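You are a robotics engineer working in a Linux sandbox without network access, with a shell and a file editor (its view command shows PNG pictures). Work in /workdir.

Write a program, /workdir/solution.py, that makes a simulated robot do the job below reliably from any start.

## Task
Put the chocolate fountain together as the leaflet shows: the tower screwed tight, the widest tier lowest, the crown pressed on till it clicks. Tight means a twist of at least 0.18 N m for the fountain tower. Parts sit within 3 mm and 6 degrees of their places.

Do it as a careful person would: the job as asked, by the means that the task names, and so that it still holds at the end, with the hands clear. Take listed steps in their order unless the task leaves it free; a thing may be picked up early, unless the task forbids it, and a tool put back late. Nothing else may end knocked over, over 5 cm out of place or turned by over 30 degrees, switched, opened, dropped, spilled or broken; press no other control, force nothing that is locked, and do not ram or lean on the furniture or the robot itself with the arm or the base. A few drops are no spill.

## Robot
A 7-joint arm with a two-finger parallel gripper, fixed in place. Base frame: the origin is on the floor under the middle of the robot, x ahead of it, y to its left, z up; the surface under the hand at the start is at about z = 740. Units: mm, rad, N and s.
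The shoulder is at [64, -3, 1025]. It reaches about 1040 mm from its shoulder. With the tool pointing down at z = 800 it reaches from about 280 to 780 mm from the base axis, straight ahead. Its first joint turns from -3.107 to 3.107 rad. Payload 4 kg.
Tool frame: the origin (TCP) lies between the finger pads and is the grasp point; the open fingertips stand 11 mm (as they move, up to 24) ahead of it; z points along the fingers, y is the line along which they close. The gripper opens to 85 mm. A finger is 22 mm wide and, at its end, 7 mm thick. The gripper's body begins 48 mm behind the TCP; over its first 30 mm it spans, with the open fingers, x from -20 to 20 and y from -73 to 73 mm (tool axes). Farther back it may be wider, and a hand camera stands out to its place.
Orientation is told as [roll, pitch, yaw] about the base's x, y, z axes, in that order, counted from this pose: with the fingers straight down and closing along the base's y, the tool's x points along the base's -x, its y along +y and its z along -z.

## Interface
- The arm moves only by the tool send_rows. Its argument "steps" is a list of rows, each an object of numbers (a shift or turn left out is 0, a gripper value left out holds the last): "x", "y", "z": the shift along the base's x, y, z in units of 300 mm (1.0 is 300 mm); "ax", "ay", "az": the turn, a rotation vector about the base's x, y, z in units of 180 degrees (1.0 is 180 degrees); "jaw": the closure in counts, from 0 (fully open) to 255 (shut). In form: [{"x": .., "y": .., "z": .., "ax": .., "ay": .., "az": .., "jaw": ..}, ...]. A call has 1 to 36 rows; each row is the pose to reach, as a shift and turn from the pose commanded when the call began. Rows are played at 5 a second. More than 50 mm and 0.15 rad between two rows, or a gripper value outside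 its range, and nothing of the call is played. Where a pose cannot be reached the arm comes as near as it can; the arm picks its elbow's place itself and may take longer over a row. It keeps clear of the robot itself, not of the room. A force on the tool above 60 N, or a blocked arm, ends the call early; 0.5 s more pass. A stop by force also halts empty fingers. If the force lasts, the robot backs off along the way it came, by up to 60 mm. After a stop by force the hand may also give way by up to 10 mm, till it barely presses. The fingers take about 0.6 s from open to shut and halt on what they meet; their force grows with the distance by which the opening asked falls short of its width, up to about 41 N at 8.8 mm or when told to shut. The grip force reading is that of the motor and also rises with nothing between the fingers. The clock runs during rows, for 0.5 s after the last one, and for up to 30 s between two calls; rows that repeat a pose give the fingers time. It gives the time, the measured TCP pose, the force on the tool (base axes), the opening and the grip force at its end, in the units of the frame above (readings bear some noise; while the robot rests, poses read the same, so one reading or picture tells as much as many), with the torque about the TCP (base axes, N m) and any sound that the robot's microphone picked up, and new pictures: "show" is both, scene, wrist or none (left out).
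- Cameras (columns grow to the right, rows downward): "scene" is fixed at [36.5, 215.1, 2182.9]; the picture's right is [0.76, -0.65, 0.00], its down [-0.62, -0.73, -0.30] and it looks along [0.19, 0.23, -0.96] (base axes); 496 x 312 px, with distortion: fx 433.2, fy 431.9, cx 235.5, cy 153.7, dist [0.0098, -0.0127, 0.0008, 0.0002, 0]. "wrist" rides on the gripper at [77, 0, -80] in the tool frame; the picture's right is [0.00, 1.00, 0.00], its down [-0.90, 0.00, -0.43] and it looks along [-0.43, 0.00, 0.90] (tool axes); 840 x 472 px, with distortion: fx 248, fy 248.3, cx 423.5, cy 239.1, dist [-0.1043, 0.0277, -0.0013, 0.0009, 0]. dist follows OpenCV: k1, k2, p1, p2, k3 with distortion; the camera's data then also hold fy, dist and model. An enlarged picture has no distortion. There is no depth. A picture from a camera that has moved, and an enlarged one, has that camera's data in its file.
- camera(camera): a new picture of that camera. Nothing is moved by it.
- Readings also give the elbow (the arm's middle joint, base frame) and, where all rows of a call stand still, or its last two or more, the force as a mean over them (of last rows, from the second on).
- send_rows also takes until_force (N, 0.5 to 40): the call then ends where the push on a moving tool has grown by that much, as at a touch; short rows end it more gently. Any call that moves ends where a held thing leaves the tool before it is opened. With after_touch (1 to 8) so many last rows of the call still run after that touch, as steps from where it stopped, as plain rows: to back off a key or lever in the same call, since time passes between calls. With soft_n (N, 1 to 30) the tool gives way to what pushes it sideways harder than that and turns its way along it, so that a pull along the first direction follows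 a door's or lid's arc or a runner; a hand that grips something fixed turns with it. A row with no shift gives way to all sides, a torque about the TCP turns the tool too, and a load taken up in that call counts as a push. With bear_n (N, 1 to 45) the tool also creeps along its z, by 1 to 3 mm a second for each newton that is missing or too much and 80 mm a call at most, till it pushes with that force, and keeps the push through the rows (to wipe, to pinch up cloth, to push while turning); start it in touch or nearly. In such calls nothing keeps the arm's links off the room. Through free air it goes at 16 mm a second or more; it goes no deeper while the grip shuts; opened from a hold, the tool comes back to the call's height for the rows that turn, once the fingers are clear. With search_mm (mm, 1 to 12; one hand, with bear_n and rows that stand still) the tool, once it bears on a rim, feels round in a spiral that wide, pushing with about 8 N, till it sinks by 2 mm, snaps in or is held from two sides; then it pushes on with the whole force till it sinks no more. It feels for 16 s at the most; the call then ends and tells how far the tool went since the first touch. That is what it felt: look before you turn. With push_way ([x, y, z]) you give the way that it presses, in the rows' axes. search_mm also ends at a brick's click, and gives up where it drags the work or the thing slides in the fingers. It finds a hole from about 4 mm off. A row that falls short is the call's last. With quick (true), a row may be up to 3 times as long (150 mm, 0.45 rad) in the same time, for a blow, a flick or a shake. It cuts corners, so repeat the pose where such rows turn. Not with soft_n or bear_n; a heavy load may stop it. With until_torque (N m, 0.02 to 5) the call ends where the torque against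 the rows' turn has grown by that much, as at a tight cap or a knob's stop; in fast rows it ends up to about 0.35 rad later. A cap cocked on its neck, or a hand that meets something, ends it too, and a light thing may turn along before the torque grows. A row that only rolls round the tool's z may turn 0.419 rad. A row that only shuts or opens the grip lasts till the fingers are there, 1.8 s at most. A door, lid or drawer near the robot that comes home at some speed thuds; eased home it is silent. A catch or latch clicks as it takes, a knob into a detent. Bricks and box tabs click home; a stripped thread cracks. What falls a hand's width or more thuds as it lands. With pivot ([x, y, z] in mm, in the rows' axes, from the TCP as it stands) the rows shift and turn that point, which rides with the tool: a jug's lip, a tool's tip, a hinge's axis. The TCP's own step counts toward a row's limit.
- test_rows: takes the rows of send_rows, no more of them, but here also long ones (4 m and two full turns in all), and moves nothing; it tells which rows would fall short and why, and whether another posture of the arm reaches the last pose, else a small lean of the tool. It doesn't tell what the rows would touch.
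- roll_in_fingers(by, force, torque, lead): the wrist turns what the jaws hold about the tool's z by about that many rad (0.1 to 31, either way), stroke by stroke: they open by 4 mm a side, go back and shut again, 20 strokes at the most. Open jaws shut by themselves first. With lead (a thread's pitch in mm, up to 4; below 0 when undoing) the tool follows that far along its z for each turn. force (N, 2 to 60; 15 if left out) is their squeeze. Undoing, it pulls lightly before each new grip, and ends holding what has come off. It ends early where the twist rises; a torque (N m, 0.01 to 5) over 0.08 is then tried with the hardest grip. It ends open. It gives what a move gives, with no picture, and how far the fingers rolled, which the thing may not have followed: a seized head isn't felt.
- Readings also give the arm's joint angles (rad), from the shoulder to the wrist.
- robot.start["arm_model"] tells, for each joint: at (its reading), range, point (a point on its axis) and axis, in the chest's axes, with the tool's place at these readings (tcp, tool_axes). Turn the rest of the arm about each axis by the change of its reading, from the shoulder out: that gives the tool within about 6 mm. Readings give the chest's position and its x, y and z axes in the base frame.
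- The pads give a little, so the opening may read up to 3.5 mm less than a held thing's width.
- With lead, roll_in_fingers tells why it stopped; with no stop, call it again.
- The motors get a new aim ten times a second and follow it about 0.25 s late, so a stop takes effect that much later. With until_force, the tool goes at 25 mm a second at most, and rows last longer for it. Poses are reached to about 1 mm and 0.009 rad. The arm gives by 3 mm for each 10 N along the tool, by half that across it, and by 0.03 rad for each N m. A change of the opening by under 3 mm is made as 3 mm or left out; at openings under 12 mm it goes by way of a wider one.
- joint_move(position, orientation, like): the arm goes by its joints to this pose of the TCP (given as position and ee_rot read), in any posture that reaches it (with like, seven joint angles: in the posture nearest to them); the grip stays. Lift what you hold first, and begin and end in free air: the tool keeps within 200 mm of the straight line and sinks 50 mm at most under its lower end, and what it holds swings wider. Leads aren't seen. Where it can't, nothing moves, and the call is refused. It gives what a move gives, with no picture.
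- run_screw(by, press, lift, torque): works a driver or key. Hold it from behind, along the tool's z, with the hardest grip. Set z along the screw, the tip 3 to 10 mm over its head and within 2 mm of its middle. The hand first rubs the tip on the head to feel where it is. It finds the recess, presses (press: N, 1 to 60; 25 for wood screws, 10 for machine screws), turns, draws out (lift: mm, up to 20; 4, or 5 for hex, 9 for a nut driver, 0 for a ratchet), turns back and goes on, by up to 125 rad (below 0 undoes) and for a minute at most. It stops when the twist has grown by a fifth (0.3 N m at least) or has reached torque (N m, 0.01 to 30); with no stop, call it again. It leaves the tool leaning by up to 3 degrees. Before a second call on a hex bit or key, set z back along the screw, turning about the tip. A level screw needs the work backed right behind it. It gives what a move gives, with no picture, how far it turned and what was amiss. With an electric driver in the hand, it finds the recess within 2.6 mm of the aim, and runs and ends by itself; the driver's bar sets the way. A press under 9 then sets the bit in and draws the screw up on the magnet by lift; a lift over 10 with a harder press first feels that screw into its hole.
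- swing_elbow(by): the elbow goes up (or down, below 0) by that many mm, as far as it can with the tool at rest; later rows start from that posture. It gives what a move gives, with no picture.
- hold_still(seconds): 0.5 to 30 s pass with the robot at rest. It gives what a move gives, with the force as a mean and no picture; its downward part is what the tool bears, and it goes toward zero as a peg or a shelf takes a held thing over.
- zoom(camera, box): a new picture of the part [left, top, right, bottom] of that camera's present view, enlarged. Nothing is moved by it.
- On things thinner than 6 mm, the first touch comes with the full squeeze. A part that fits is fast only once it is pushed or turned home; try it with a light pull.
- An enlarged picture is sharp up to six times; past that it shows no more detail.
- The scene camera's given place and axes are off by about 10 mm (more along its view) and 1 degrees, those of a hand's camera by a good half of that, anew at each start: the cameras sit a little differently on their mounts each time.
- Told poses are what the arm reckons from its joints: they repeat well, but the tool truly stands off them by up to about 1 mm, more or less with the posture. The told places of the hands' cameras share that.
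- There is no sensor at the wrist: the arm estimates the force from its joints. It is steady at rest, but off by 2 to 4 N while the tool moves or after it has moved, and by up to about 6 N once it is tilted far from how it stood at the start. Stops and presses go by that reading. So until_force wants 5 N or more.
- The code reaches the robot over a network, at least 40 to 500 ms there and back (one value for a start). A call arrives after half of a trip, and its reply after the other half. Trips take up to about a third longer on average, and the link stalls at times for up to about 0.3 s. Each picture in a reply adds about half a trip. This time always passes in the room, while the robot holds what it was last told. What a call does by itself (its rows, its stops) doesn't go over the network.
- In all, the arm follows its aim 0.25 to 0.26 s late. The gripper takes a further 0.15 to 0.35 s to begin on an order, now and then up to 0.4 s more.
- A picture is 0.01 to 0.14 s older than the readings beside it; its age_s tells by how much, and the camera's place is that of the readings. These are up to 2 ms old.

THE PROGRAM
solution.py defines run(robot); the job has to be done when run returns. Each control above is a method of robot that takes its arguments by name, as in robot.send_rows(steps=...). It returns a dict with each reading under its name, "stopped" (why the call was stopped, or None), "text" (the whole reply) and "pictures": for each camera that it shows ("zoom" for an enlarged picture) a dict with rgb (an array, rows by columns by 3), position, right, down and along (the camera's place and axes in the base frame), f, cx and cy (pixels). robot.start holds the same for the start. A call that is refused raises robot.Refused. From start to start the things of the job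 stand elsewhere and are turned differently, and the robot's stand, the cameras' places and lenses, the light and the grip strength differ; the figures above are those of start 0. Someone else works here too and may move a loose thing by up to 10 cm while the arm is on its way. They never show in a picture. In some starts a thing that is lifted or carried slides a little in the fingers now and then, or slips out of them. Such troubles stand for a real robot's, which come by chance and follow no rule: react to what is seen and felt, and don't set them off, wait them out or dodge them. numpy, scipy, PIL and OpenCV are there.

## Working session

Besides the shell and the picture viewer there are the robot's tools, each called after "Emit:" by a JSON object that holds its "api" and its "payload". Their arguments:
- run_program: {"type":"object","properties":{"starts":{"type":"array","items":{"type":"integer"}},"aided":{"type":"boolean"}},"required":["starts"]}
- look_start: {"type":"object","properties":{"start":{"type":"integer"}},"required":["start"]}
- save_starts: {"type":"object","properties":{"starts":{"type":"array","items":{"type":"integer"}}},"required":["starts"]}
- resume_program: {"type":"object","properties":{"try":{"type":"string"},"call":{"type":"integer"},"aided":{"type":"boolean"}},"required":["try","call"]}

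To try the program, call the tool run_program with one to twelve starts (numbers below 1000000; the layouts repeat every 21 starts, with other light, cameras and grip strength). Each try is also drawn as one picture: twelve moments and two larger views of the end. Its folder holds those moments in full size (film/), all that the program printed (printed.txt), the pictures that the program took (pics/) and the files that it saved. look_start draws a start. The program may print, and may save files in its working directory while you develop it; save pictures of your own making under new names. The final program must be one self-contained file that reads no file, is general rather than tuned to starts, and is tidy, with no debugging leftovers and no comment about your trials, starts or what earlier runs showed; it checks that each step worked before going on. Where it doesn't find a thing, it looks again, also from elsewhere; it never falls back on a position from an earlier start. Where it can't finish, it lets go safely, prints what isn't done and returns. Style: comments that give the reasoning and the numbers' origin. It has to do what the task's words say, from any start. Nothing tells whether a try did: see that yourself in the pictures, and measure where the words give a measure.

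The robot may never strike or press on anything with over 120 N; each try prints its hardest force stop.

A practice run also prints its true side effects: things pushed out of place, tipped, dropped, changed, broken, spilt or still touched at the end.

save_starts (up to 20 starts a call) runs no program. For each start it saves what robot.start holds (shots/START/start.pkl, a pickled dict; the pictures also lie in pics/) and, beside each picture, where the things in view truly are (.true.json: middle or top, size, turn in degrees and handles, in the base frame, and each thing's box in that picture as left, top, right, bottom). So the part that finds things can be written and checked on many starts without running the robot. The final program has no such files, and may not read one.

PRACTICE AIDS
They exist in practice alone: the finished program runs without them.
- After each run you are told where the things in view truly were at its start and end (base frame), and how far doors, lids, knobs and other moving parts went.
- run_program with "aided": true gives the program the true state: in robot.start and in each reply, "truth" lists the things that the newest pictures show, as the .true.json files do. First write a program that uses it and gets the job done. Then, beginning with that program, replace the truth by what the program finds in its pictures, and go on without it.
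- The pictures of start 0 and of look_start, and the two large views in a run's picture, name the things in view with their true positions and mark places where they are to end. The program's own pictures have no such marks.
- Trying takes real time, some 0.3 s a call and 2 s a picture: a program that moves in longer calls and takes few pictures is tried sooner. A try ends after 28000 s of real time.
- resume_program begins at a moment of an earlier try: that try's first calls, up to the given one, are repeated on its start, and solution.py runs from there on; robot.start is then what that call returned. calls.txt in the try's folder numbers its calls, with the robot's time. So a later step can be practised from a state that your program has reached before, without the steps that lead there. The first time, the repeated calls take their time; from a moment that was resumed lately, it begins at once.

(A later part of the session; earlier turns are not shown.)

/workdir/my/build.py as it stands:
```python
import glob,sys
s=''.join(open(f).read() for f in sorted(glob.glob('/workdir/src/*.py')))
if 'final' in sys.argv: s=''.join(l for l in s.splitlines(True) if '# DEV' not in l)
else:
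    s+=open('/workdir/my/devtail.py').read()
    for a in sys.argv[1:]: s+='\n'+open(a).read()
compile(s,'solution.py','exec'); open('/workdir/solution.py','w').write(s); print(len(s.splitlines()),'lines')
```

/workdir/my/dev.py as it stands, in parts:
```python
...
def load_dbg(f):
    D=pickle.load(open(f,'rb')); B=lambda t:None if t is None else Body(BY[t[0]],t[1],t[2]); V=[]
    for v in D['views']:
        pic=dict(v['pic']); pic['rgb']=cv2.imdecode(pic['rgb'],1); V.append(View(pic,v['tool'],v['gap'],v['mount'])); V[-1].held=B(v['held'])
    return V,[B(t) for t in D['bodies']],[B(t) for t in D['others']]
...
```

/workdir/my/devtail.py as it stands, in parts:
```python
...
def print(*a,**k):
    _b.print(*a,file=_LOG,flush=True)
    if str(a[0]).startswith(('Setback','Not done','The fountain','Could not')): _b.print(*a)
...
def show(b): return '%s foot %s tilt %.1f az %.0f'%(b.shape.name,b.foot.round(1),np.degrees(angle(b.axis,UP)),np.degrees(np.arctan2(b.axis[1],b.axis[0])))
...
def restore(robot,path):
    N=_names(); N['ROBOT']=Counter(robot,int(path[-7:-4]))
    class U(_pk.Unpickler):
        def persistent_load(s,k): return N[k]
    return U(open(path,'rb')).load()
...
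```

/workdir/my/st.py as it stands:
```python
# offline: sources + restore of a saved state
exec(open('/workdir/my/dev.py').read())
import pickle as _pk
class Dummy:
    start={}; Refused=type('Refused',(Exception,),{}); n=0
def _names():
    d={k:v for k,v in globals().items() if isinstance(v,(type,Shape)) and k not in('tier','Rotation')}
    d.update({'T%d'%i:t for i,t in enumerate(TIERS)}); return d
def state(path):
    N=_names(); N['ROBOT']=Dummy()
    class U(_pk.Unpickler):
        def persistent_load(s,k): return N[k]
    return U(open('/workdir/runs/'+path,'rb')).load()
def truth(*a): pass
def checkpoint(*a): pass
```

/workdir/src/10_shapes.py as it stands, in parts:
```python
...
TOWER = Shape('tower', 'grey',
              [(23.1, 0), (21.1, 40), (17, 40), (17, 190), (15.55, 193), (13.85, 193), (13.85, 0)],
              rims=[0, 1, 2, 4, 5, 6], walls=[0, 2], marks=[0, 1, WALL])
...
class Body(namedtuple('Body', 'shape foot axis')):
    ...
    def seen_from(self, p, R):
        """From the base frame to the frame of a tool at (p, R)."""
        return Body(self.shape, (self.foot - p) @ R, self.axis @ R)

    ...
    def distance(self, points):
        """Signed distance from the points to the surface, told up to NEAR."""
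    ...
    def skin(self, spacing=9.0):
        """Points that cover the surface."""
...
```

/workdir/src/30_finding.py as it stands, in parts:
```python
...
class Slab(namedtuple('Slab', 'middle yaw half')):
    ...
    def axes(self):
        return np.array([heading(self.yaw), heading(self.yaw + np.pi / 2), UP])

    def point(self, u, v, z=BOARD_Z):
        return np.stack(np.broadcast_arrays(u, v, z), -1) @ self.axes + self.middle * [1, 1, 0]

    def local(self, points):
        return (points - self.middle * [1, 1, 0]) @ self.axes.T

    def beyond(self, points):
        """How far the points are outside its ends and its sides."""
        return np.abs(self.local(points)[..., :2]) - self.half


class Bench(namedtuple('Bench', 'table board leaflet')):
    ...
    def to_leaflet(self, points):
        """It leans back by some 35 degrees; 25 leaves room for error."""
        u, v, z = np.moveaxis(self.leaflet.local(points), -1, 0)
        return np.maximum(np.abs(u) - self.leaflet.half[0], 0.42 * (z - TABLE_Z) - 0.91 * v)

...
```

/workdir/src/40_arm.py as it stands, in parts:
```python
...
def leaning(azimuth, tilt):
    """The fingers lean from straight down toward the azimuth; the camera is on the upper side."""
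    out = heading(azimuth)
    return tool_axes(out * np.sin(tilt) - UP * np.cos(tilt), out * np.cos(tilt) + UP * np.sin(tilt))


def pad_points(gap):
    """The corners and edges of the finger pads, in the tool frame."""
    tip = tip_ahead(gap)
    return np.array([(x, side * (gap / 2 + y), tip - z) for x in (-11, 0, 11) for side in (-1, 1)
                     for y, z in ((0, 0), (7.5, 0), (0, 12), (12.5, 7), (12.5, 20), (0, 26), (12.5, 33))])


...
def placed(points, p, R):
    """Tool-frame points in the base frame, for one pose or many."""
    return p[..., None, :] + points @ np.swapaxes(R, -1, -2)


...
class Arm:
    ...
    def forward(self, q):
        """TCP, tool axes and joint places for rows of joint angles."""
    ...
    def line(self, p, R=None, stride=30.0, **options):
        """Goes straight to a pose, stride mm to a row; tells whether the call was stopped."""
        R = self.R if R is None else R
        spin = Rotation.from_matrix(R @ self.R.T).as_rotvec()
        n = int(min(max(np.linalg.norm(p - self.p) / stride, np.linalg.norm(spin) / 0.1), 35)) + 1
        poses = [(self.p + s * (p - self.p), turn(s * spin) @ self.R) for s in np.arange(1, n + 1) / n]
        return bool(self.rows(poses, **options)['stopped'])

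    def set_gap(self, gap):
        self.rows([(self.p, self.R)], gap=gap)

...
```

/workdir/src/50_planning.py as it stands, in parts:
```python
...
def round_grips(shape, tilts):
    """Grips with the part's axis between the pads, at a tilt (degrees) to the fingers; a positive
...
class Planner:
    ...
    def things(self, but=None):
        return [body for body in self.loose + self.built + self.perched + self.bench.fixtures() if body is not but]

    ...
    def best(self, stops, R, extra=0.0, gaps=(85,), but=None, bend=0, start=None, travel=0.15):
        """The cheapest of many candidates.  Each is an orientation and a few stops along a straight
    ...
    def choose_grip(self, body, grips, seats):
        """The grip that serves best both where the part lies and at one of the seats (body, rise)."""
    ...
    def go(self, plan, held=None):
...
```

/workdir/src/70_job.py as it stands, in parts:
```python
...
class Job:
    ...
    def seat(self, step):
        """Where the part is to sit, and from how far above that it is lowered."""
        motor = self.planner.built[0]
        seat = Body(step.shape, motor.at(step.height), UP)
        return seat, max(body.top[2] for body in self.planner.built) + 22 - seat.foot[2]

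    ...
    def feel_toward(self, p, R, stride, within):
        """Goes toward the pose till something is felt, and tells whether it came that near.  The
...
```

```bash
cd /workdir && awk '/checkpoint.*auger/{f=1} /checkpoint.*widest/{f=0} f' runs/028_start17/log.txt | grep "dbg\|auger" | head -30 | cut -c1-140; cat my/mont.py; ls runs/028_start17/dbg | grep jpg | sed -n 40,70p
```

```text
== checkpoint 187 auger t=438 real 389
grip auger True 1.46 tilt 30.0 [-98.51   0.   183.71] open 32
  seen auger foot [525.7 449.4 751.6] tilt 0.2 az -151 moved [ 1.36  0.15 -0.91] 0.92 0.89 0.95
    [dbg 031 take]
  seen auger foot [525.9 449.4 750.8] tilt 0.3 az -152 moved [ 0.06 -0.09 -0.79] 0.91 0.92 0.94
    [dbg 032 take]
    [dbg 033 held]
    [dbg 034 held]
    [dbg 035 guide]
    [dbg 036 held]
  TRUTH spiral auger [255.0, 490.0, 1152.0] [1051.0, 1253.0] tilt 0 yaw 22.0
    [dbg 037 held]
  TRUTH spiral auger [254.0, 490.0, 961.0] [860.0, 1062.0] tilt 0 yaw 22.0
    [dbg 038 held]
  TRUTH spiral auger [255.0, 490.0, 1147.0] [1046.0, 1248.0] tilt 1 yaw 23.0
    [dbg 039 held]
  TRUTH spiral auger [255.0, 489.0, 961.0] [860.0, 1062.0] tilt 0 yaw 25.0
    [dbg 040 held]
  TRUTH spiral auger [256.0, 489.0, 1145.0] [1044.0, 1246.0] tilt 1 yaw 25.0
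    [dbg 041 held]
  TRUTH spiral auger [255.0, 489.0, 961.0] [860.0, 1062.0] tilt 1 yaw 28.0
Setback: the auger does not go down to its seat.
  TRUTH spiral auger [254.0, 489.0, 1153.0] [1052.0, 1254.0] tilt 0 yaw 28.0
== checkpoint 243 auger t=586 real 500
== checkpoint 255 auger t=605 real 511
    [dbg 042 held]
  TRUTH spiral auger [41.0, 588.0, 1016.0] [914.0, 1118.0] tilt 11 yaw -36.0
== checkpoint 257 auger t=605 real 513
    [dbg 043 held]
    [dbg 044 held]
import sys,cv2,numpy as np,os
# usage: mont.py out cols scale rot files...
out,cols,sc,rot=sys.argv[1],int(sys.argv[2]),float(sys.argv[3]),int(sys.argv[4])
ims=[]
for f in sys.argv[5:]:
    im=cv2.imread(f)
    if rot: im=im[::-1,::-1].copy()
    im=cv2.resize(im,None,fx=sc,fy=sc,interpolation=cv2.INTER_AREA)
    cv2.putText(im,os.path.basename(f)[:-4],(3,14),0,0.5,(0,255,255),1)
    ims.append(im)
H=max(i.shape[0] for i in ims);W=max(i.shape[1] for i in ims)
ims=[cv2.copyMakeBorder(i,0,H-i.shape[0],0,W-i.shape[1],0) for i in ims]
while len(ims)%cols: ims.append(np.zeros_like(ims[0]))
cv2.imwrite(out,np.vstack([np.hstack(ims[i:i+cols]) for i in range(0,len(ims),cols)]))
030_check1.jpg
031_take0.jpg
032_take0.jpg
033_held0.jpg
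034_held0.jpg
035_guide0.jpg
035_guide1.jpg
036_held0.jpg
037_held0.jpg
038_held0.jpg
039_held0.jpg
040_held0.jpg
041_held0.jpg
042_held0.jpg
043_held0.jpg
044_held0.jpg
045_take0.jpg
046_take0.jpg
047_held0.jpg
048_held0.jpg
049_guide0.jpg
049_guide1.jpg
050_held0.jpg
051_held0.jpg
052_check0.jpg
053_take0.jpg
054_take0.jpg
055_held0.jpg
056_held0.jpg
057_guide0.jpg
057_guide1.jpg
```

```bash
cd /workdir && python3 my/mont.py my/m.png 2 0.9 0 runs/028_start17/dbg/0{32_take0,33_held0,36_held0,37_held0,39_held0,42_held0}.jpg
```

```text
(no output)
```

View /workdir/my/m.png

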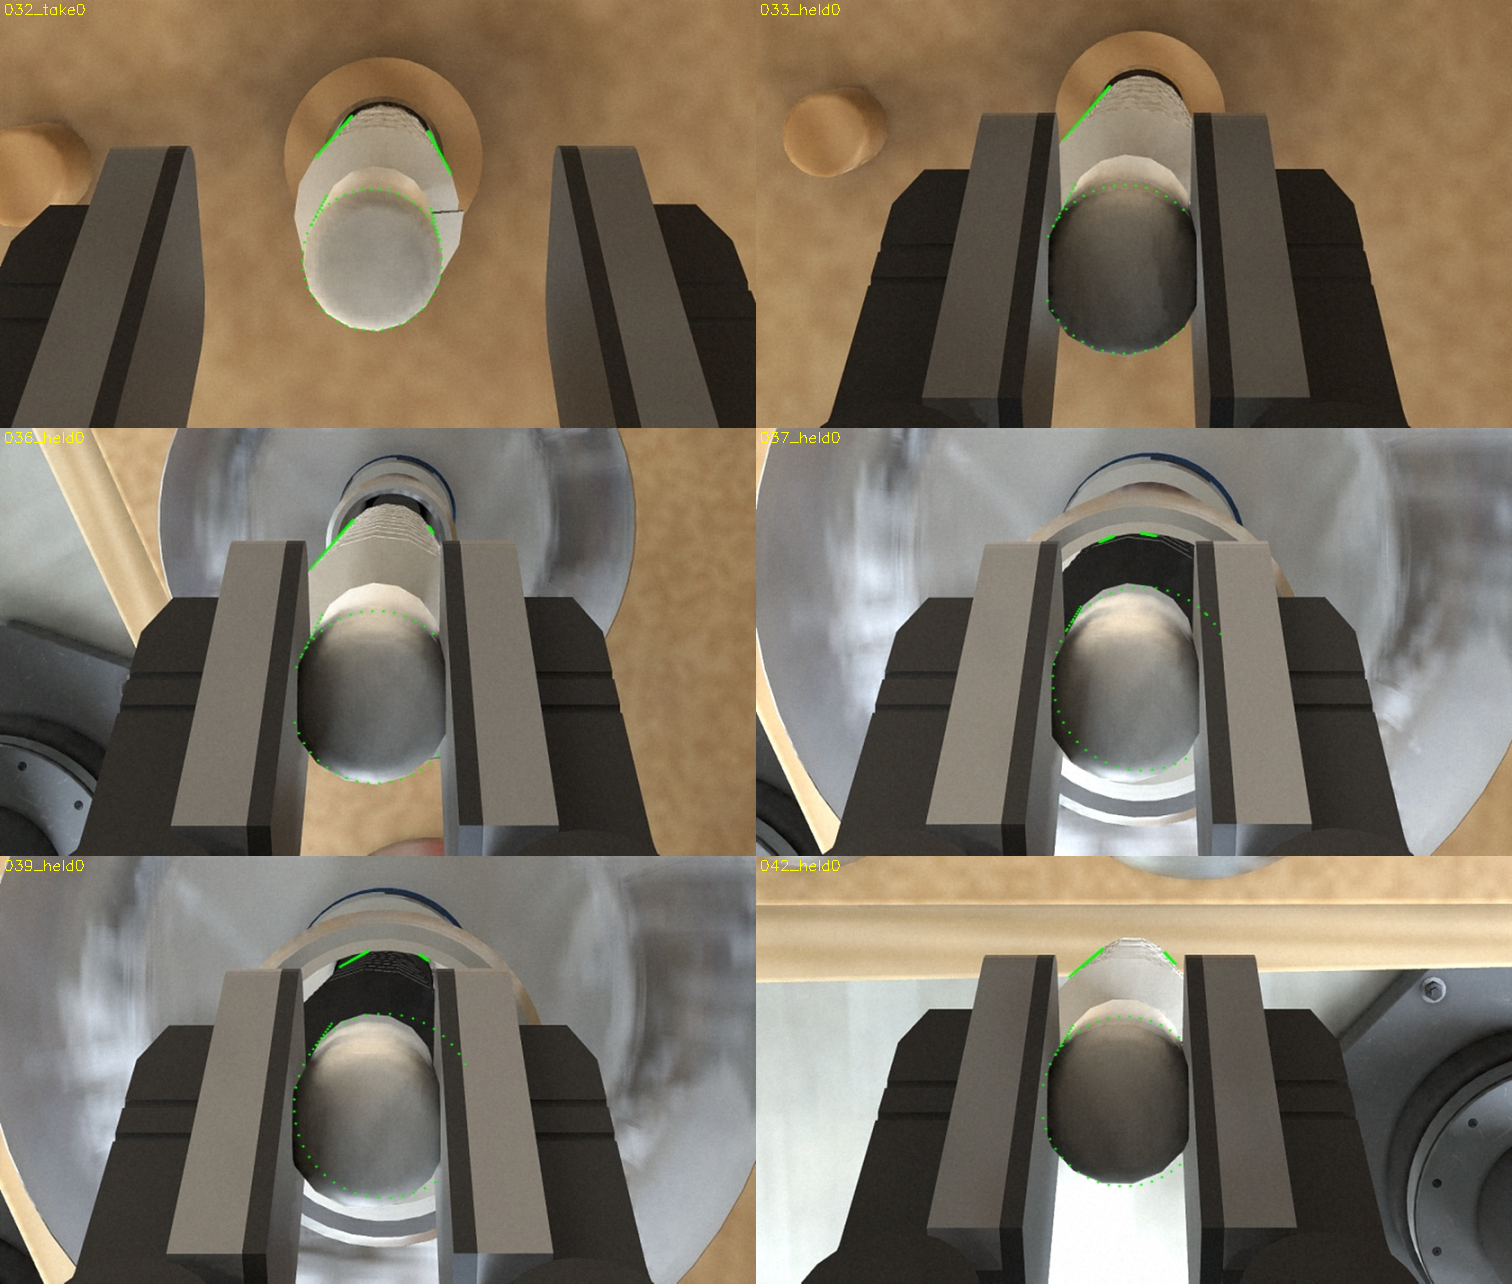

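```bash
cd /workdir && grep -v "TRUTH" runs/028_start2/log.txt | awk '/checkpoint.*tower/{f=1} f' | cut -c1-170 | head -150; grep "TRUTH.*tower" runs/028_start2/log.txt | uniq
```

```text
== checkpoint 104 tower t=196 real 245
grip tower True 6.51 tilt 90.0 [-75.     0.    16.91] open 52
  seen tower foot [457.9 575.4 775.1] tilt 91.8 az -178 moved [  1.76 -15.17  -0.24] 0.85 0.84 0.95
    [dbg 019 take]
  seen tower foot [457.9 575.3 774.9] tilt 91.7 az -178 moved [ 0.02 -0.13  0.07] 0.85 0.81 0.94
    [dbg 020 take]
  touch stopped in row 3: the force on the tool  [ 1.05  1.29 22.27] [2.5, 1.1, -0.3] [-0.09, 0.2, 0.13]
  touch stopped in row 5: the force on the tool  [ 0.95  1.39 20.17] [1.3, 1.6, -0.7] [-0.13, 0.0, 0.13]
  touch stopped in row 5: the force on the tool  [ 1.25  1.09 18.87] [1.8, 1.4, 0.0] [-0.17, 0.02, 0.08]
Setback: the fingers met something on their way to the tower.
== checkpoint 116 tower t=220 real 271
stack 0.6 0.78 [-0.52  0.52 -0.47]
  found tower foot [457.  576.1 776.1] tilt 92.5 az -178 0.82
missing []
    [dbg 021 survey]
== checkpoint 130 tower t=244 real 293
Setback: there is no room to grip the tower.
== checkpoint 131 tower t=244 real 306
stack 0.59 0.78 [-0.03  0.16 -0.44]
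  found tower foot [ 282.2 1073.5  784.1] tilt 99.6 az -108 0.47
missing []
    [dbg 022 survey]
== checkpoint 143 tower t=277 real 327
Setback: there is no room to grip the tower.
== checkpoint 144 tower t=277 real 340
stack 0.6 0.78 [-0.04 -0.12 -0.25]
  found tower foot [457.  576.2 776.2] tilt 92.5 az -178 0.83
missing []
    [dbg 023 survey]
== checkpoint 156 tower t=310 real 357
Setback: there is no room to grip the tower.
== checkpoint 157 tower t=310 real 369
stack 0.59 0.76 [ 0.2  -0.17 -0.58]
  found tower foot [456.8 576.2 775.9] tilt 92.3 az -177 0.76
missing []
    [dbg 024 survey]
== checkpoint 169 tower t=343 real 387
Setback: there is no room to grip the tower.
== checkpoint 170 tower t=343 real 398
stack 0.59 0.77 [-0.08  0.11 -0.4 ]
  found tower foot [456.6 575.1 777. ] tilt 91.9 az -177 0.71
missing []
    [dbg 025 survey]
== checkpoint 182 tower t=374 real 416
grip tower True 25.79 tilt 90.0 [-75.     0.    16.91] open 43
  seen tower foot [457.7 575.9 775.2] tilt 91.8 az -178 moved [ 1.08  1.46 -1.57] 0.83 0.85 1.0
    [dbg 026 take]
  seen tower foot [457.7 575.6 775. ] tilt 91.7 az -178 moved [-0.01 -0.22 -0.01] 0.82 0.82 1.0
    [dbg 027 take]
  gap 33.6 41.0 [-1.7, 2.1, -0.2]
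  held [-1.46 -0.71 -1.57] [-0.01 -2.92 -0.54] y -1.95 -0.01 0.78 0.69
    [dbg 028 held]
  route 1 [0.64 1.34 0.03 1.26 1.54 0.13 4.62]
  held [ 2.7  -0.68  2.46] [0.01 3.52 0.81] y -1.27 0.0 0.76 0.72
    [dbg 029 held]
  route 1 [0.3  0.49 0.05 0.44 1.42 0.4  0.83]
  vantage -1.66 -121.85 1.44 54
  vantage 92.5 -86.1 1.33 54
  guide [ 1.28 -0.09  0.85] 0.83 0.83
    [dbg 030 guide]
  route 1 [0.29 0.52 0.07 0.48 1.32 0.66 1.23]
  held [ 1.38  0.01 -0.97] [ 0.   -0.01  0.02] y -1.21 0.0 0.74 0.58
    [dbg 031 held]
  touch stopped in row 12: the force on the tool [-0.46  0.09  8.58] [-0.2, 0.3, 4.4] [-0.6, -0.71, 0.41]
  down stopped in row 12: the force o [-0.46  0.09  2.58]
  held [-3.83 -0.19 -0.19] [0.   0.37 0.14] y -1.17 0.0 0.78 0.74
    [dbg 032 held]
  part off [-1.07  0.67 -1.53] tilt 0.68
  on stack [-0.16 -0.14 -0.32] 0.08 0.82 0.86 1.0
    [dbg 033 check]
  seen tower foot [290.3 476.2 856.5] tilt 0.3 az -22 moved [0.63 0.69 0.82] 0.82 0.65 1.0
    [dbg 034 take]
  seen tower foot [290.5 475.8 856.5] tilt 0.3 az -15 moved [ 0.2  -0.36  0.03] 0.8 0.59 1.0
    [dbg 035 take]
  gap 32.9 42.0 [-2.6, 2.4, 0.7]
  rolled 10.0 None [ 290.5  475.5 1033.6]
  NOTE 578.4 None the twist at the wrist rose to the torque asked for [ 290.8  475.2 1029.4] 50.4
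  rolled 8.69 the twist at the wrist rose to the torque asked for [ 290.8  475.2 1029.4]
  vantage 20.56 -34.84 0.0 54
  vantage -19.77 -35.35 0.0 54
  on stack [-0.82 -0.07  0.78] 0.11 0.91 0.87 0.95
    [dbg 036 check]
== checkpoint 244 auger t=586 real 558
grip auger True 1.42 tilt -30.0 [ 98.51   0.   183.71] open 32
  seen auger foot [570.1 417.4 751.8] tilt 0.5 az 69 moved [ 2.52  1.04 -0.72] 0.74 0.66 0.96
    [dbg 037 take]
  seen auger foot [570.2 417.5 751.5] tilt 0.6 az 80 moved [ 0.01  0.37 -0.26] 0.72 0.65 0.96
    [dbg 038 take]
  gap 13.9 42.0 [-0.6, 1.0, 0.6]
  held [ 0.31  0.07 -0.99] [-0.45  0.83  0.26] y -0.25 -0.01 0.69 0.51
    [dbg 039 held]
  route 1 [0.37 0.63 0.02 0.29 0.14 0.92 0.38]
  held [ 0.22 -0.62 -0.44] [ 0.23 -0.08 -0.14] y -0.41 -0.01 0.78 0.54
    [dbg 040 held]
  vantage 40.05 -0.71 0.0 54
  route 1 [0.04 0.21 0.06 0.31 0.07 0.35 0.09]
  vantage -40.51 -0.81 0.0 54
  guide [ 0.06 -0.08  0.87] 0.9 0.72
    [dbg 041 guide]
  held [-0.14 -0.34 -0.43] [ 0.1  -0.06 -0.06] y -0.55 -0.0 0.82 0.68
    [dbg 042 held]
  touch stopped in row 14: the force on the tool [0.13 0.38 6.86] [-1.2, 1.6, 2.7] [-0.35, -0.25, 0.06]
  down stopped in row 14: the force o [0.13 0.38 0.86]
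  held [ 2.16  1.3  -0.12] [-0.46  1.05  0.27] y -0.19 -0.01 0.65 0.65
    [dbg 043 held]
  part off [ 0.16 -0.89 -0.43] tilt 0.99
  on stack [ 0.03 -1.59  7.75] 1.32 0.56 0.56 0.35
    [dbg 044 check]
Setback: the auger is not seen to sit right.
== checkpoint 276 auger t=638 real 598
stack 0.53 0.71 [-1.08 -0.63 -0.25]
  found auger foot [521.9 648.4 739.6] tilt 29.8 az 51 0.53
missing []
    [dbg 045 survey]
== checkpoint 289 auger t=661 real 616
Setback: there is no room to grip the auger.
== checkpoint 290 auger t=661 real 621
stack 0.54 0.7 [-0.26  0.09 -0.35]
  found auger foot [306.9 226.3 769.8] tilt 97.3 az 136 0.55
missing []
    [dbg 046 survey]
== checkpoint 302 auger t=688 real 641
Setback: there is no room to grip the auger.
== checkpoint 303 auger t=688 real 646
stack 0.52 0.68 [ 0.35  0.02 -0.34]
  found auger foot [540.4 659.3 742.3] tilt 33.4 az 48 0.55
missing []
    [dbg 047 survey]
== checkpoint 315 auger t=717 real 660
Setback: there is no room to grip the auger.
== checkpoint 316 auger t=717 real 665
stack 0.53 0.71 [-0.22  0.07 -0.4 ]
  found auger foot [216.1 883.7 765. ] tilt 94.7 az 75 0.46
missing []
    [dbg 048 survey]
== checkpoint 328 auger t=743 real 683
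Setback: there is no room to grip the auger.
== checkpoint 329 auger t=743 real 687
stack 0.54 0.71 [-0.12 -0.2  -0.39]
  found auger foot [524.1 651.1 745.4] tilt 29.2 az 51 0.5
missing []
    [dbg 049 survey]
== checkpoint 341 auger t=770 real 701
Setback: there is no room to grip the auger.
== checkpoint 342 auger t=770 real 706
stack 0.54 0.7 [ 0.2   0.07 -0.28]
  found auger foot [200.3 911.1 759.6] tilt 93.6 az 75 0.51
missing []
    [dbg 050 survey]
== checkpoint 354 auger t=796 real 720
  TRUTH fountain tower [361.0, 573.0, 772.0] [736.0, 808.0] tilt 92 yaw -90.0
  TRUTH fountain tower [291.0, 476.0, 987.0] [890.0, 1084.0] tilt 1 yaw -98.0
  TRUTH fountain tower [290.0, 476.0, 952.0] [856.0, 1049.0] tilt 0 yaw -98.0
  TRUTH fountain tower [290.0, 476.0, 943.0] [847.0, 1040.0] tilt 0 yaw -107.0
```

```bash
cd /workdir && ls runs/028_start8; grep -v "TRUTH" runs/028_start8/log.txt | awk '/checkpoint.*tower/{f=1} f' | cut -c1-170 | head -20; grep "TRUTH.*tower" runs/028_start8/log.txt | uniq; head -16 runs/028_start8/log.txt
```

```text
calls.txt
dbg
film
film.png
log.txt
pics
printed.txt
solution.py
state_000.pkl
state_054.pkl
state_085.pkl
state_115.pkl
state_116.pkl
state_128.pkl
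state_129.pkl
state_141.pkl
state_142.pkl
state_154.pkl
state_155.pkl
state_167.pkl
state_168.pkl
state_180.pkl
state_181.pkl
state_193.pkl
state_194.pkl
state_206.pkl
state_210.pkl
== checkpoint 115 tower t=234 real 269
Setback: there is no room to grip the tower.
== checkpoint 116 tower t=234 real 279
stack 0.61 0.8 [-0.35 -0.48 -0.2 ]
  found tower foot [659.1 240.  766.2] tilt 92.2 az 40 0.74
missing []
    [dbg 020 survey]
== checkpoint 128 tower t=259 real 298
Setback: there is no room to grip the tower.
== checkpoint 129 tower t=259 real 307
stack 0.62 0.8 [-0.13 -0.07 -0.27]
  found tower foot [659.  240.  766.5] tilt 92.2 az 40 0.74
missing []
    [dbg 021 survey]
== checkpoint 141 tower t=291 real 328
Setback: there is no room to grip the tower.
== checkpoint 142 tower t=291 real 340
stack 0.62 0.81 [ 0.03 -0.08 -0.27]
  found tower foot [659.1 239.8 766.4] tilt 92.2 az 40 0.74
missing []
  TRUTH fountain tower [734.0, 303.0, 760.0] [729.0, 792.0] tilt 92 yaw -50.0
== checkpoint 0 bowl t=0 real 0
table 0.11 [366.5  565.87 752.  ] -44.96 [456.5 270. ] motor [(array([309.97, 506.43, 752.  ]), array([0., 0., 1.]))]
calibrated 0.79 [-0.56 -1.47 -5.48] [-0.69 -0.74 -0.26] [309.1  485.91 752.  ]
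stack 0.73 0.84 [-0.27  0.14 -0.58]
  found bowl foot [164.1 752.1 751.3] tilt 0.3 az 76 0.87
  found sealing ring foot [312.4 680.7 760.1] tilt 0.6 az -167 0.74
  found crown foot [498.2 526.4 750.4] tilt 0.5 az 5 0.79
  found widest tier foot [134.  559.2 752.1] tilt 0.1 az -27 0.79
  found wide tier foot [413.3 241.8 751.1] tilt 1.5 az -93 0.76
  found narrow tier foot [-46.7 702.1 752.8] tilt 15.0 az 133 0.8
  found narrowest tier foot [499.8 116.3 749.8] tilt 16.7 az -64 0.88
  found auger foot [568.7 414.2 753.7] tilt 0.3 az 6 0.77
  found tower foot [660.4 240.  764.1] tilt 89.7 az 41 0.76
  found spacer sleeve foot [612.  470.6 743.7] tilt 20.4 az 49 0.71
  found spacer sleeve foot [528.3 440.6 749. ] tilt 2.0 az -130 0.49
missing ['spacer sleeve']
```

```bash
cd /workdir && python3 my/mont.py my/m.png 2 0.9 1 runs/028_start8/dbg/020_survey{0,1}.jpg runs/028_start2/dbg/0{19_take0,20_take0,21_survey0,21_survey1,44_check0,45_survey1}.jpg
```

```text
(no output)
```

View /workdir/my/m.png

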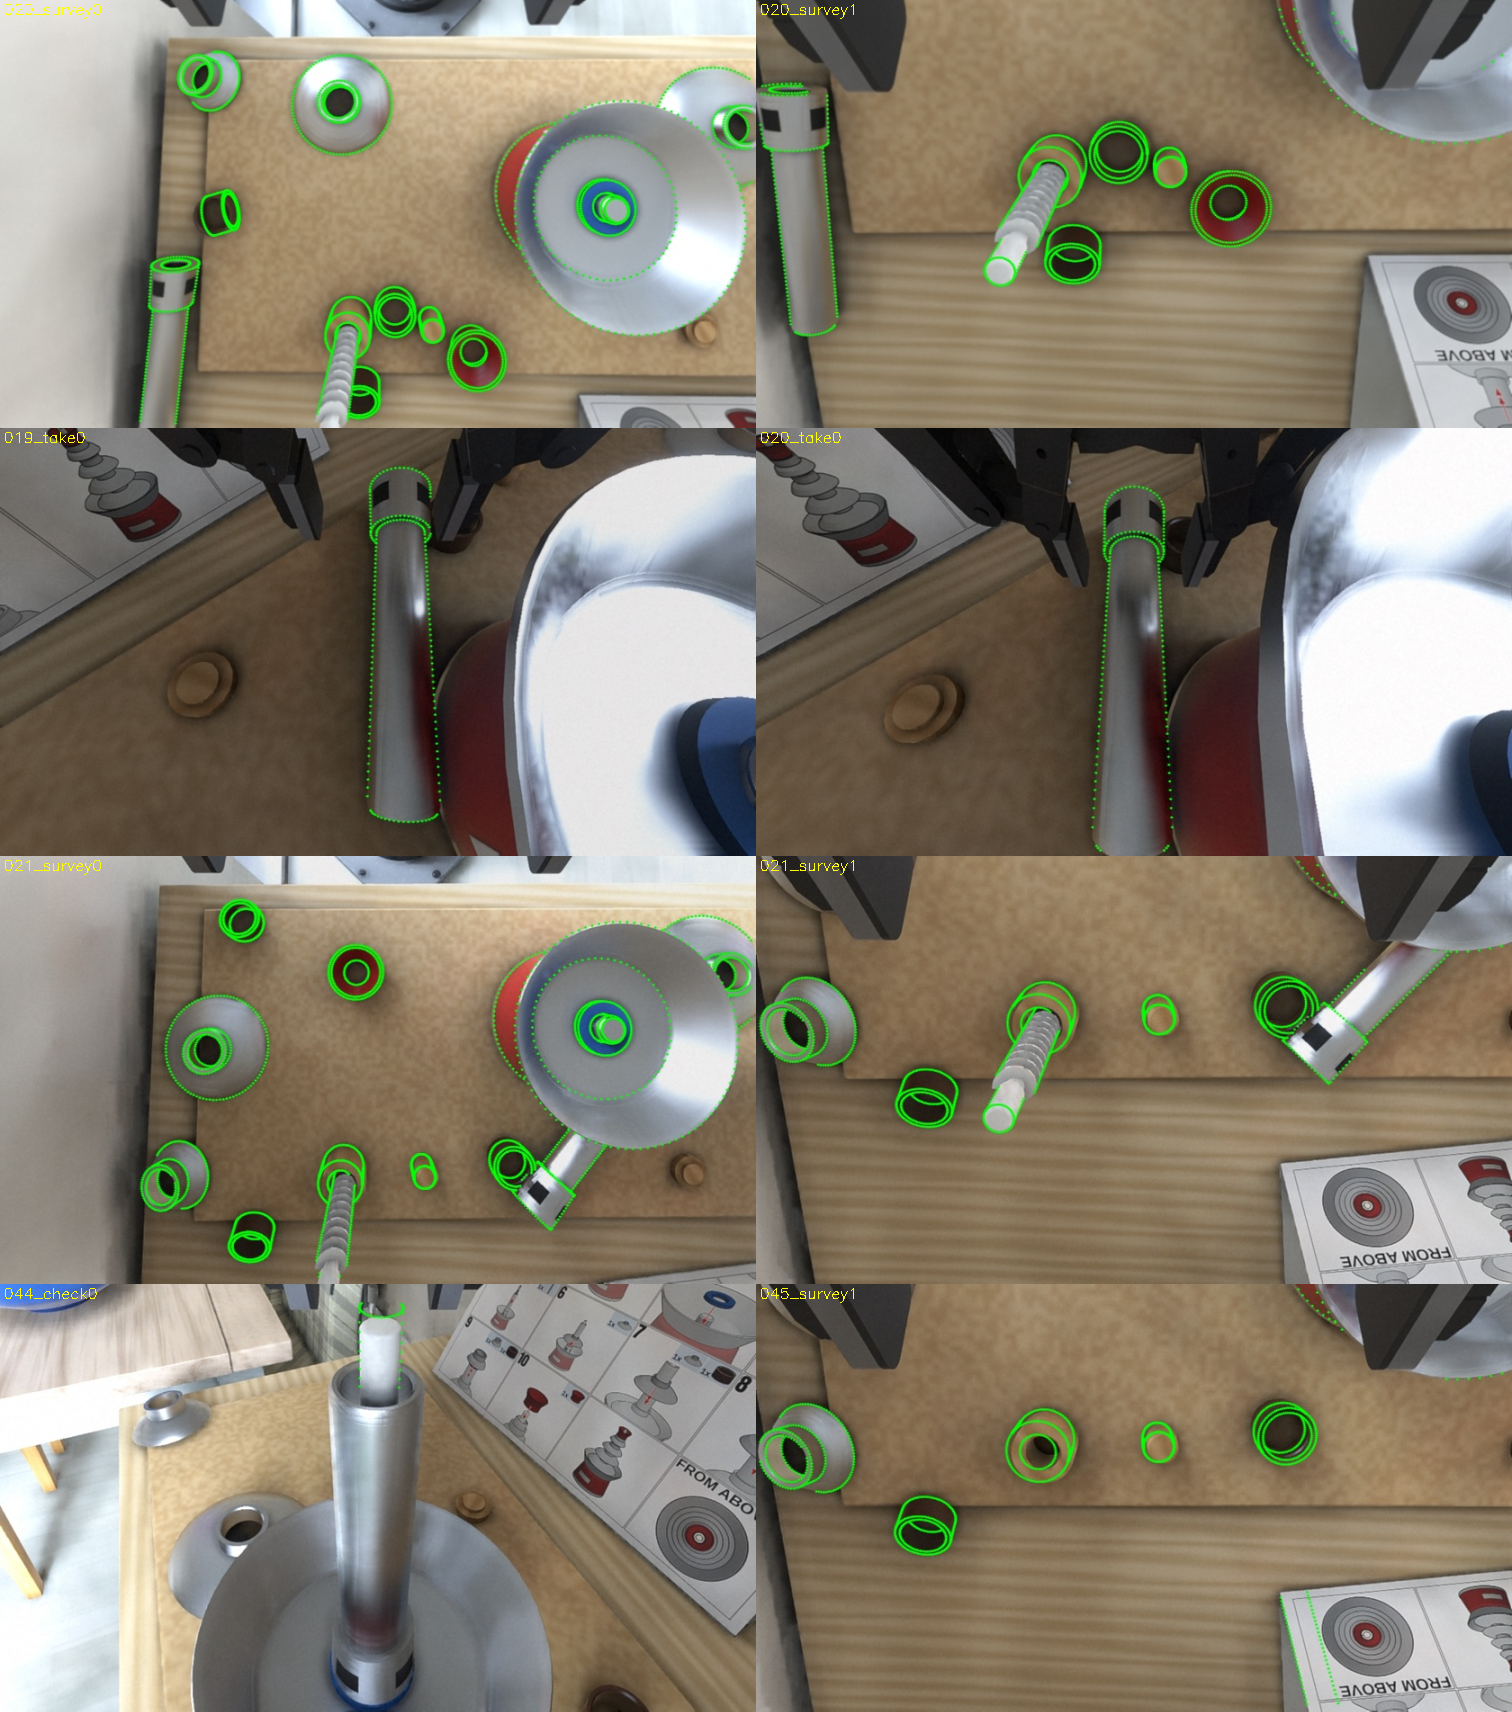

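```bash
cd /workdir && cat > my/t16.py <<'EOF'
exec(open('/workdir/my/st.py').read())
def tele(arm,q):
    arm.q=np.array(q); (arm.p,),(arm.R,),_=arm.forward(arm.q)
for s in (15,16):
    job=state('028_start%d/state_096.pkl'%s); pl,arm=job.planner,job.arm
    step=job.steps[0]; seat,rise=job.seat(step); body=[b for b in pl.loose if b.shape is TOWER][0]
    cost,(grip,op,plan)=pl.choose_grip(body,list(round_grips(TOWER,step.tilts)),[(seat,rise)])
    V,B,O=load_dbg('runs/028_start%d/dbg/020_held.pkl'%s); p,R=V[0].tool; grip=grip._replace(held=B[0].seen_from(p,R))
    pl.loose=[b for b in pl.loose if b is not body]
    sk=B[0].skin(); print(s,show(B[0]),'beyond',pl.bench.table.beyond(sk)[:,0].max(),'leaflet',pl.bench.to_leaflet(sk).min(),'table',pl.bench.table.half,'board u',pl.bench.table.local(pl.bench.board.middle))
    for b in pl.things(): 
        if b.distance(sk).min()<20: print('   ',b.shape.name,b.distance(sk).min())
for d in sorted(glob.glob('runs/02[58]_start*')):
    f=sorted(glob.glob(d+'/state_*.pkl'))
    if len(f)<2: continue
    job=state(f[1][5:]); pl=job.planner
    if not pl.surveyed: continue
    t=pl.bench.table
    out=[(round(float(t.beyond(b.skin())[:,0].max()),1),b.shape.name,int(np.sign(t.local(b.middle)[0]))) for b in pl.loose]
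    print(d,t.half[0].round(1),t.local(pl.bench.board.middle)[:2].round(0),sorted(out)[-2:])
EOF
python3 my/t16.py
```

```text
15 tower foot [709.1 164.6 829.5] tilt 89.6 az 103 beyond 16.49634858352664 leaflet 236.12997946044408 table [458. 270.] board u [  6.92 -79.06 752.  ]
16 tower foot [459.1 668.5 828.6] tilt 89.8 az -177 beyond -346.05289707674825 leaflet -18.159773263336533 table [457.62 270.  ] board u [ -0. -71. 752.]
runs/025_start1 456.9 [  4. -80.] [(-21.7, 'crown', 1), (-16.4, 'spacer sleeve', 1)]
runs/025_start10 458.8 [  1. -70.] [(-22.9, 'spacer sleeve', 1), (-11.5, 'wide tier', 1)]
runs/025_start2 456.1 [ 47. -70.] [(-73.9, 'bowl', -1), (-22.0, 'wide tier', 1)]
runs/025_start3 457.2 [  1. -70.] [(-41.2, 'spacer sleeve', 1), (-18.9, 'spacer sleeve', 1)]
runs/025_start4 457.6 [-47. -71.] [(-42.2, 'narrow tier', -1), (-22.7, 'spacer sleeve', 1)]
runs/025_start5 458.4 [ -1. -63.] [(-56.5, 'spacer sleeve', 1), (-27.2, 'narrow tier', -1)]
runs/025_start6 457.6 [ 15. -74.] [(-50.9, 'spacer sleeve', 1), (-8.2, 'spacer sleeve', 1)]
runs/025_start7 457.2 [ 49. -76.] [(-57.8, 'bowl', -1), (6.1, 'narrow tier', -1)]
runs/025_start8 458.0 [  1. -71.] [(-9.6, 'narrow tier', -1), (2.7, 'tower', 1)]
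runs/025_start9 458.0 [-19. -73.] [(-40.4, 'spacer sleeve', 1), (-35.7, 'narrowest tier', 1)]
runs/028_start11 457.6 [ 12. -80.] [(-42.2, 'crown', 1), (-35.6, 'narrow tier', -1)]
runs/028_start12 458.4 [  9. -75.] [(-31.1, 'tower', 1), (-28.4, 'narrow tier', -1)]
runs/028_start15 458.0 [  7. -79.] [(-25.2, 'crown', 1), (18.2, 'tower', 1)]
runs/028_start16 457.6 [ -0. -71.] [(-73.3, 'spacer sleeve', 1), (-33.9, 'narrowest tier', 1)]
runs/028_start17 458.0 [ -8. -75.] [(-42.9, 'tower', 1), (-34.1, 'spacer sleeve', 1)]
runs/028_start18 457.6 [  0. -71.] [(-5.4, 'narrow tier', -1), (15.5, 'tower', 1)]
runs/028_start19 458.4 [-15. -73.] [(-28.4, 'narrowest tier', 1), (-7.9, 'narrow tier', -1)]
runs/028_start2 456.5 [  2. -70.] [(-22.1, 'wide tier', 1), (-7.5, 'narrowest tier', 1)]
runs/028_start7 457.2 [-18. -75.] [(-36.0, 'spacer sleeve', 1), (5.7, 'narrow tier', -1)]
runs/028_start8 458.4 [  1. -71.] [(-9.8, 'narrow tier', -1), (-6.3, 'tower', 1)]
```

```bash
cd /workdir && ls runs/028_start8/pics | head -8; python3 my/mont.py my/m.png 2 0.9 1 $(for s in 8 15 18; do ls runs/028_start$s/pics/*zoom*.png | head -1; echo runs/028_start$s/dbg/001_survey0.jpg; done)
```

```text
000_scene.json
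000_scene.png
000_wrist.json
000_wrist.png
006_zoom.json
006_zoom.png
009_zoom.json
009_zoom.png
```

View /workdir/my/m.png

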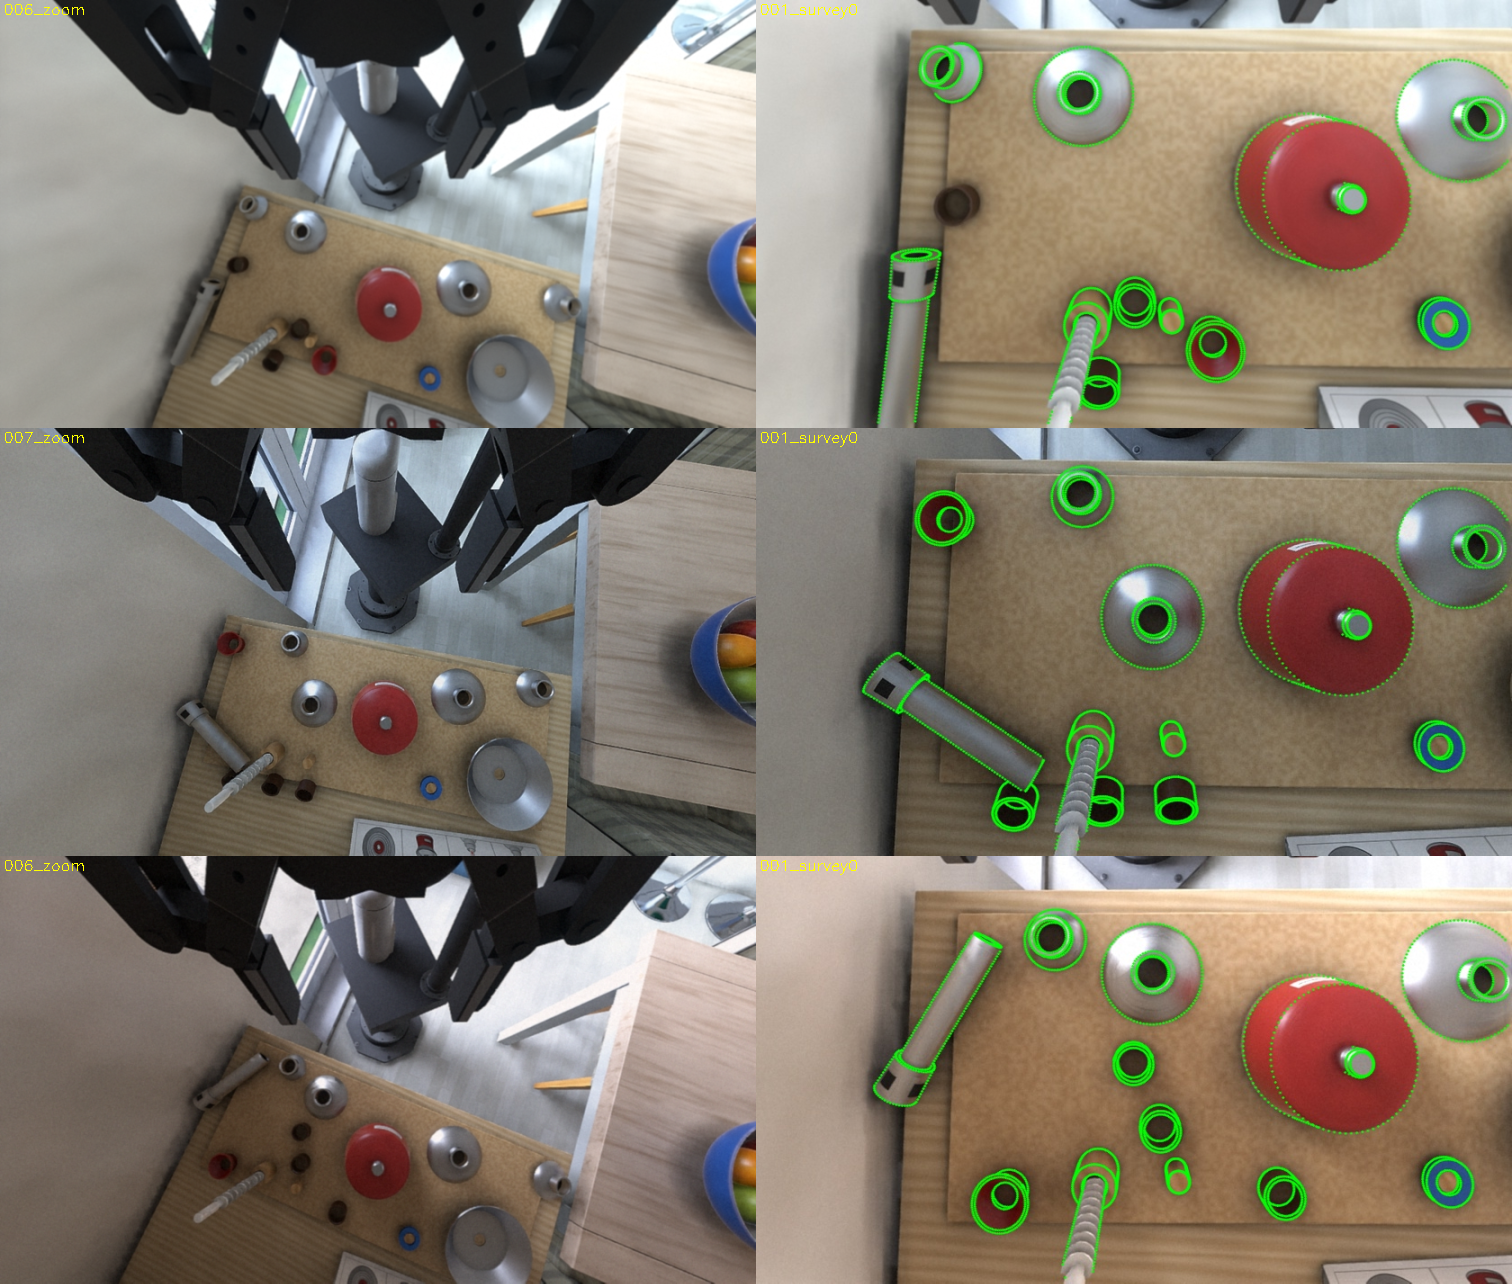

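```bash
cd /workdir && cat > my/wall.py <<'EOF'
def run(robot):
    job=restore(robot,open('/workdir/my/resume.txt').read().strip())
    arm,pl=job.arm,job.planner; t=pl.bench.table
    arm.set_gap(0)
    for v,z in ((-150,850),(50,850),(-50,1050)):
        R=np.array([leaning(t.yaw+a,0.9) for a in (0,0.2,-0.2,0.4,-0.4)])
        p=np.array([t.point(t.half[0]-70,v,z)]*5)
        plan=pl.best([p,p+60*t.axes[0]-10*t.axes[0]],R,np.array([0,1,1,2,2.]),[0])
        pl.go(plan); home=arm.p,arm.R
        job.feel_toward(arm.p+160*t.axes[0],arm.R,3,0)
        _b.print('wall gap',v,z,t.beyond(placed(pad_points(0),arm.p,arm.R))[:,0].max(),arm.reply['wrist_force'])
        arm.line(*home,stride=10)
EOF
echo /workdir/runs/028_start8/state_054.pkl > my/resume.txt; python3 my/build.py my/wall.py
```

```text
1830 lines
```

Emit:
{"api": "resume_program", "payload": {"try": "028_start8", "call": 54, "aided": true}}

```text
start 8: the program crashed; ended at 131 s after 1 calls; force stops 0; side effects: none; picture: runs/029_start8/film.png
truly, at the start (base frame, mm): fountain motor middle [308.0, 487.0, 806.0], turned -45.0 degrees; fountain bowl middle [163.0, 752.0, 773.0], turned -45.0 degrees; sealing ring middle [312.0, 681.0, 763.0], turned -45.0 degrees; spiral auger middle [570.0, 416.0, 853.0], turned -45.0 degrees; widest tier middle [134.0, 559.0, 770.0], turned -45.0 degrees; spacer sleeve middle [525.0, 442.0, 763.0], turned -138.0 degrees; wide tier middle [413.0, 242.0, 769.0], turned -23.0 degrees; spacer sleeve middle [612.0, 474.0, 758.0], turned 117.0 degrees; narrow tier middle [-51.0, 705.0, 766.0], turned -12.0 degrees; spacer sleeve middle [593.0, 233.0, 763.0], turned 42.0 degrees; narrowest tier middle [502.0, 113.0, 764.0], turned 54.0 degrees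; fountain tower middle [734.0, 303.0, 760.0], turned -50.0 degrees; fountain crown middle [497.0, 527.0, 766.0], turned 178.0 degrees; fountain board middle [322.0, 501.0, 766.0], turned -45.0 degrees
truly, at the end (base frame, mm): fountain motor middle [308.0, 487.0, 806.0], turned -45.0 degrees; fountain bowl middle [163.0, 752.0, 773.0], turned -45.0 degrees; sealing ring middle [312.0, 681.0, 763.0], turned -45.0 degrees; spiral auger middle [570.0, 416.0, 853.0], turned -45.0 degrees; widest tier middle [134.0, 559.0, 770.0], turned -45.0 degrees; spacer sleeve middle [525.0, 442.0, 763.0], turned -138.0 degrees; wide tier middle [413.0, 242.0, 769.0], turned -23.0 degrees; spacer sleeve middle [612.0, 474.0, 758.0], turned 117.0 degrees; narrow tier middle [-51.0, 705.0, 766.0], turned -12.0 degrees; spacer sleeve middle [593.0, 233.0, 763.0], turned 42.0 degrees; narrowest tier middle [502.0, 113.0, 764.0], turned 54.0 degrees; fountain tower middle [734.0, 303.0, 760.0], turned -50.0 degrees; fountain crown middle [497.0, 527.0, 766.0], turned 178.0 degrees
Traceback (most recent call last):
  File "solution.py", line 1827, in run
    pl.go(plan); home=arm.p,arm.R
    ~~~~~^^^^^^
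  File "solution.py", line 1181, in go
    raise NoWay('the place is out of reach')
<run_path>.NoWay: the place is out of reach
```

```bash
cd /workdir && sed -i 's/plan=pl.best(\[p,p+60\*t.axes\[0\]-10\*t.axes\[0\]\],/plan=pl.best([p],/; s/((-150,850),(50,850),(-50,1050))/((-150,900),(-50,1050),(150,1000))/' my/wall.py; python3 my/build.py my/wall.py
```

```text
1830 lines
```

Emit:
{"api": "resume_program", "payload": {"try": "028_start8", "call": 54, "aided": true}}

```text
start 8: the program ran to its end; ended at 168 s after 15 calls; force stops 0; side effects: none; picture: runs/030_start8/film.png
truly, at the start (base frame, mm): fountain motor middle [308.0, 487.0, 806.0], turned -45.0 degrees; fountain bowl middle [163.0, 752.0, 773.0], turned -45.0 degrees; sealing ring middle [312.0, 681.0, 763.0], turned -45.0 degrees; spiral auger middle [570.0, 416.0, 853.0], turned -45.0 degrees; widest tier middle [134.0, 559.0, 770.0], turned -45.0 degrees; spacer sleeve middle [525.0, 442.0, 763.0], turned -138.0 degrees; wide tier middle [413.0, 242.0, 769.0], turned -23.0 degrees; spacer sleeve middle [612.0, 474.0, 758.0], turned 117.0 degrees; narrow tier middle [-51.0, 705.0, 766.0], turned -12.0 degrees; spacer sleeve middle [593.0, 233.0, 763.0], turned 42.0 degrees; narrowest tier middle [502.0, 113.0, 764.0], turned 54.0 degrees; fountain tower middle [734.0, 303.0, 760.0], turned -50.0 degrees; fountain crown middle [497.0, 527.0, 766.0], turned 178.0 degrees; fountain board middle [322.0, 501.0, 766.0], turned -45.0 degrees
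truly, at the end (base frame, mm): fountain motor middle [308.0, 487.0, 806.0], turned -45.0 degrees; fountain bowl middle [163.0, 752.0, 773.0], turned -45.0 degrees; sealing ring middle [312.0, 681.0, 763.0], turned -45.0 degrees; spiral auger middle [570.0, 416.0, 853.0], turned -45.0 degrees; widest tier middle [134.0, 559.0, 770.0], turned -45.0 degrees; spacer sleeve middle [525.0, 442.0, 763.0], turned -138.0 degrees; wide tier middle [413.0, 242.0, 769.0], turned -23.0 degrees; spacer sleeve middle [612.0, 474.0, 758.0], turned 117.0 degrees; narrow tier middle [-51.0, 705.0, 766.0], turned -12.0 degrees; spacer sleeve middle [593.0, 233.0, 763.0], turned 42.0 degrees; narrowest tier middle [502.0, 113.0, 764.0], turned 54.0 degrees; fountain tower middle [734.0, 303.0, 760.0], turned -50.0 degrees; fountain crown middle [497.0, 527.0, 766.0], turned 178.0 degrees; carton leaflet middle [879.0, 749.0, 873.0], turned -45.0 degrees
wall gap -150 900 18.31005841569373 [-1.0, 0.8, -0.4]
wall gap -50 1050 18.03192918850135 [-4.2, 0.9, -1.7]
wall gap 150 1000 18.508351165097167 [-4.9, 3.2, -0.5]
```

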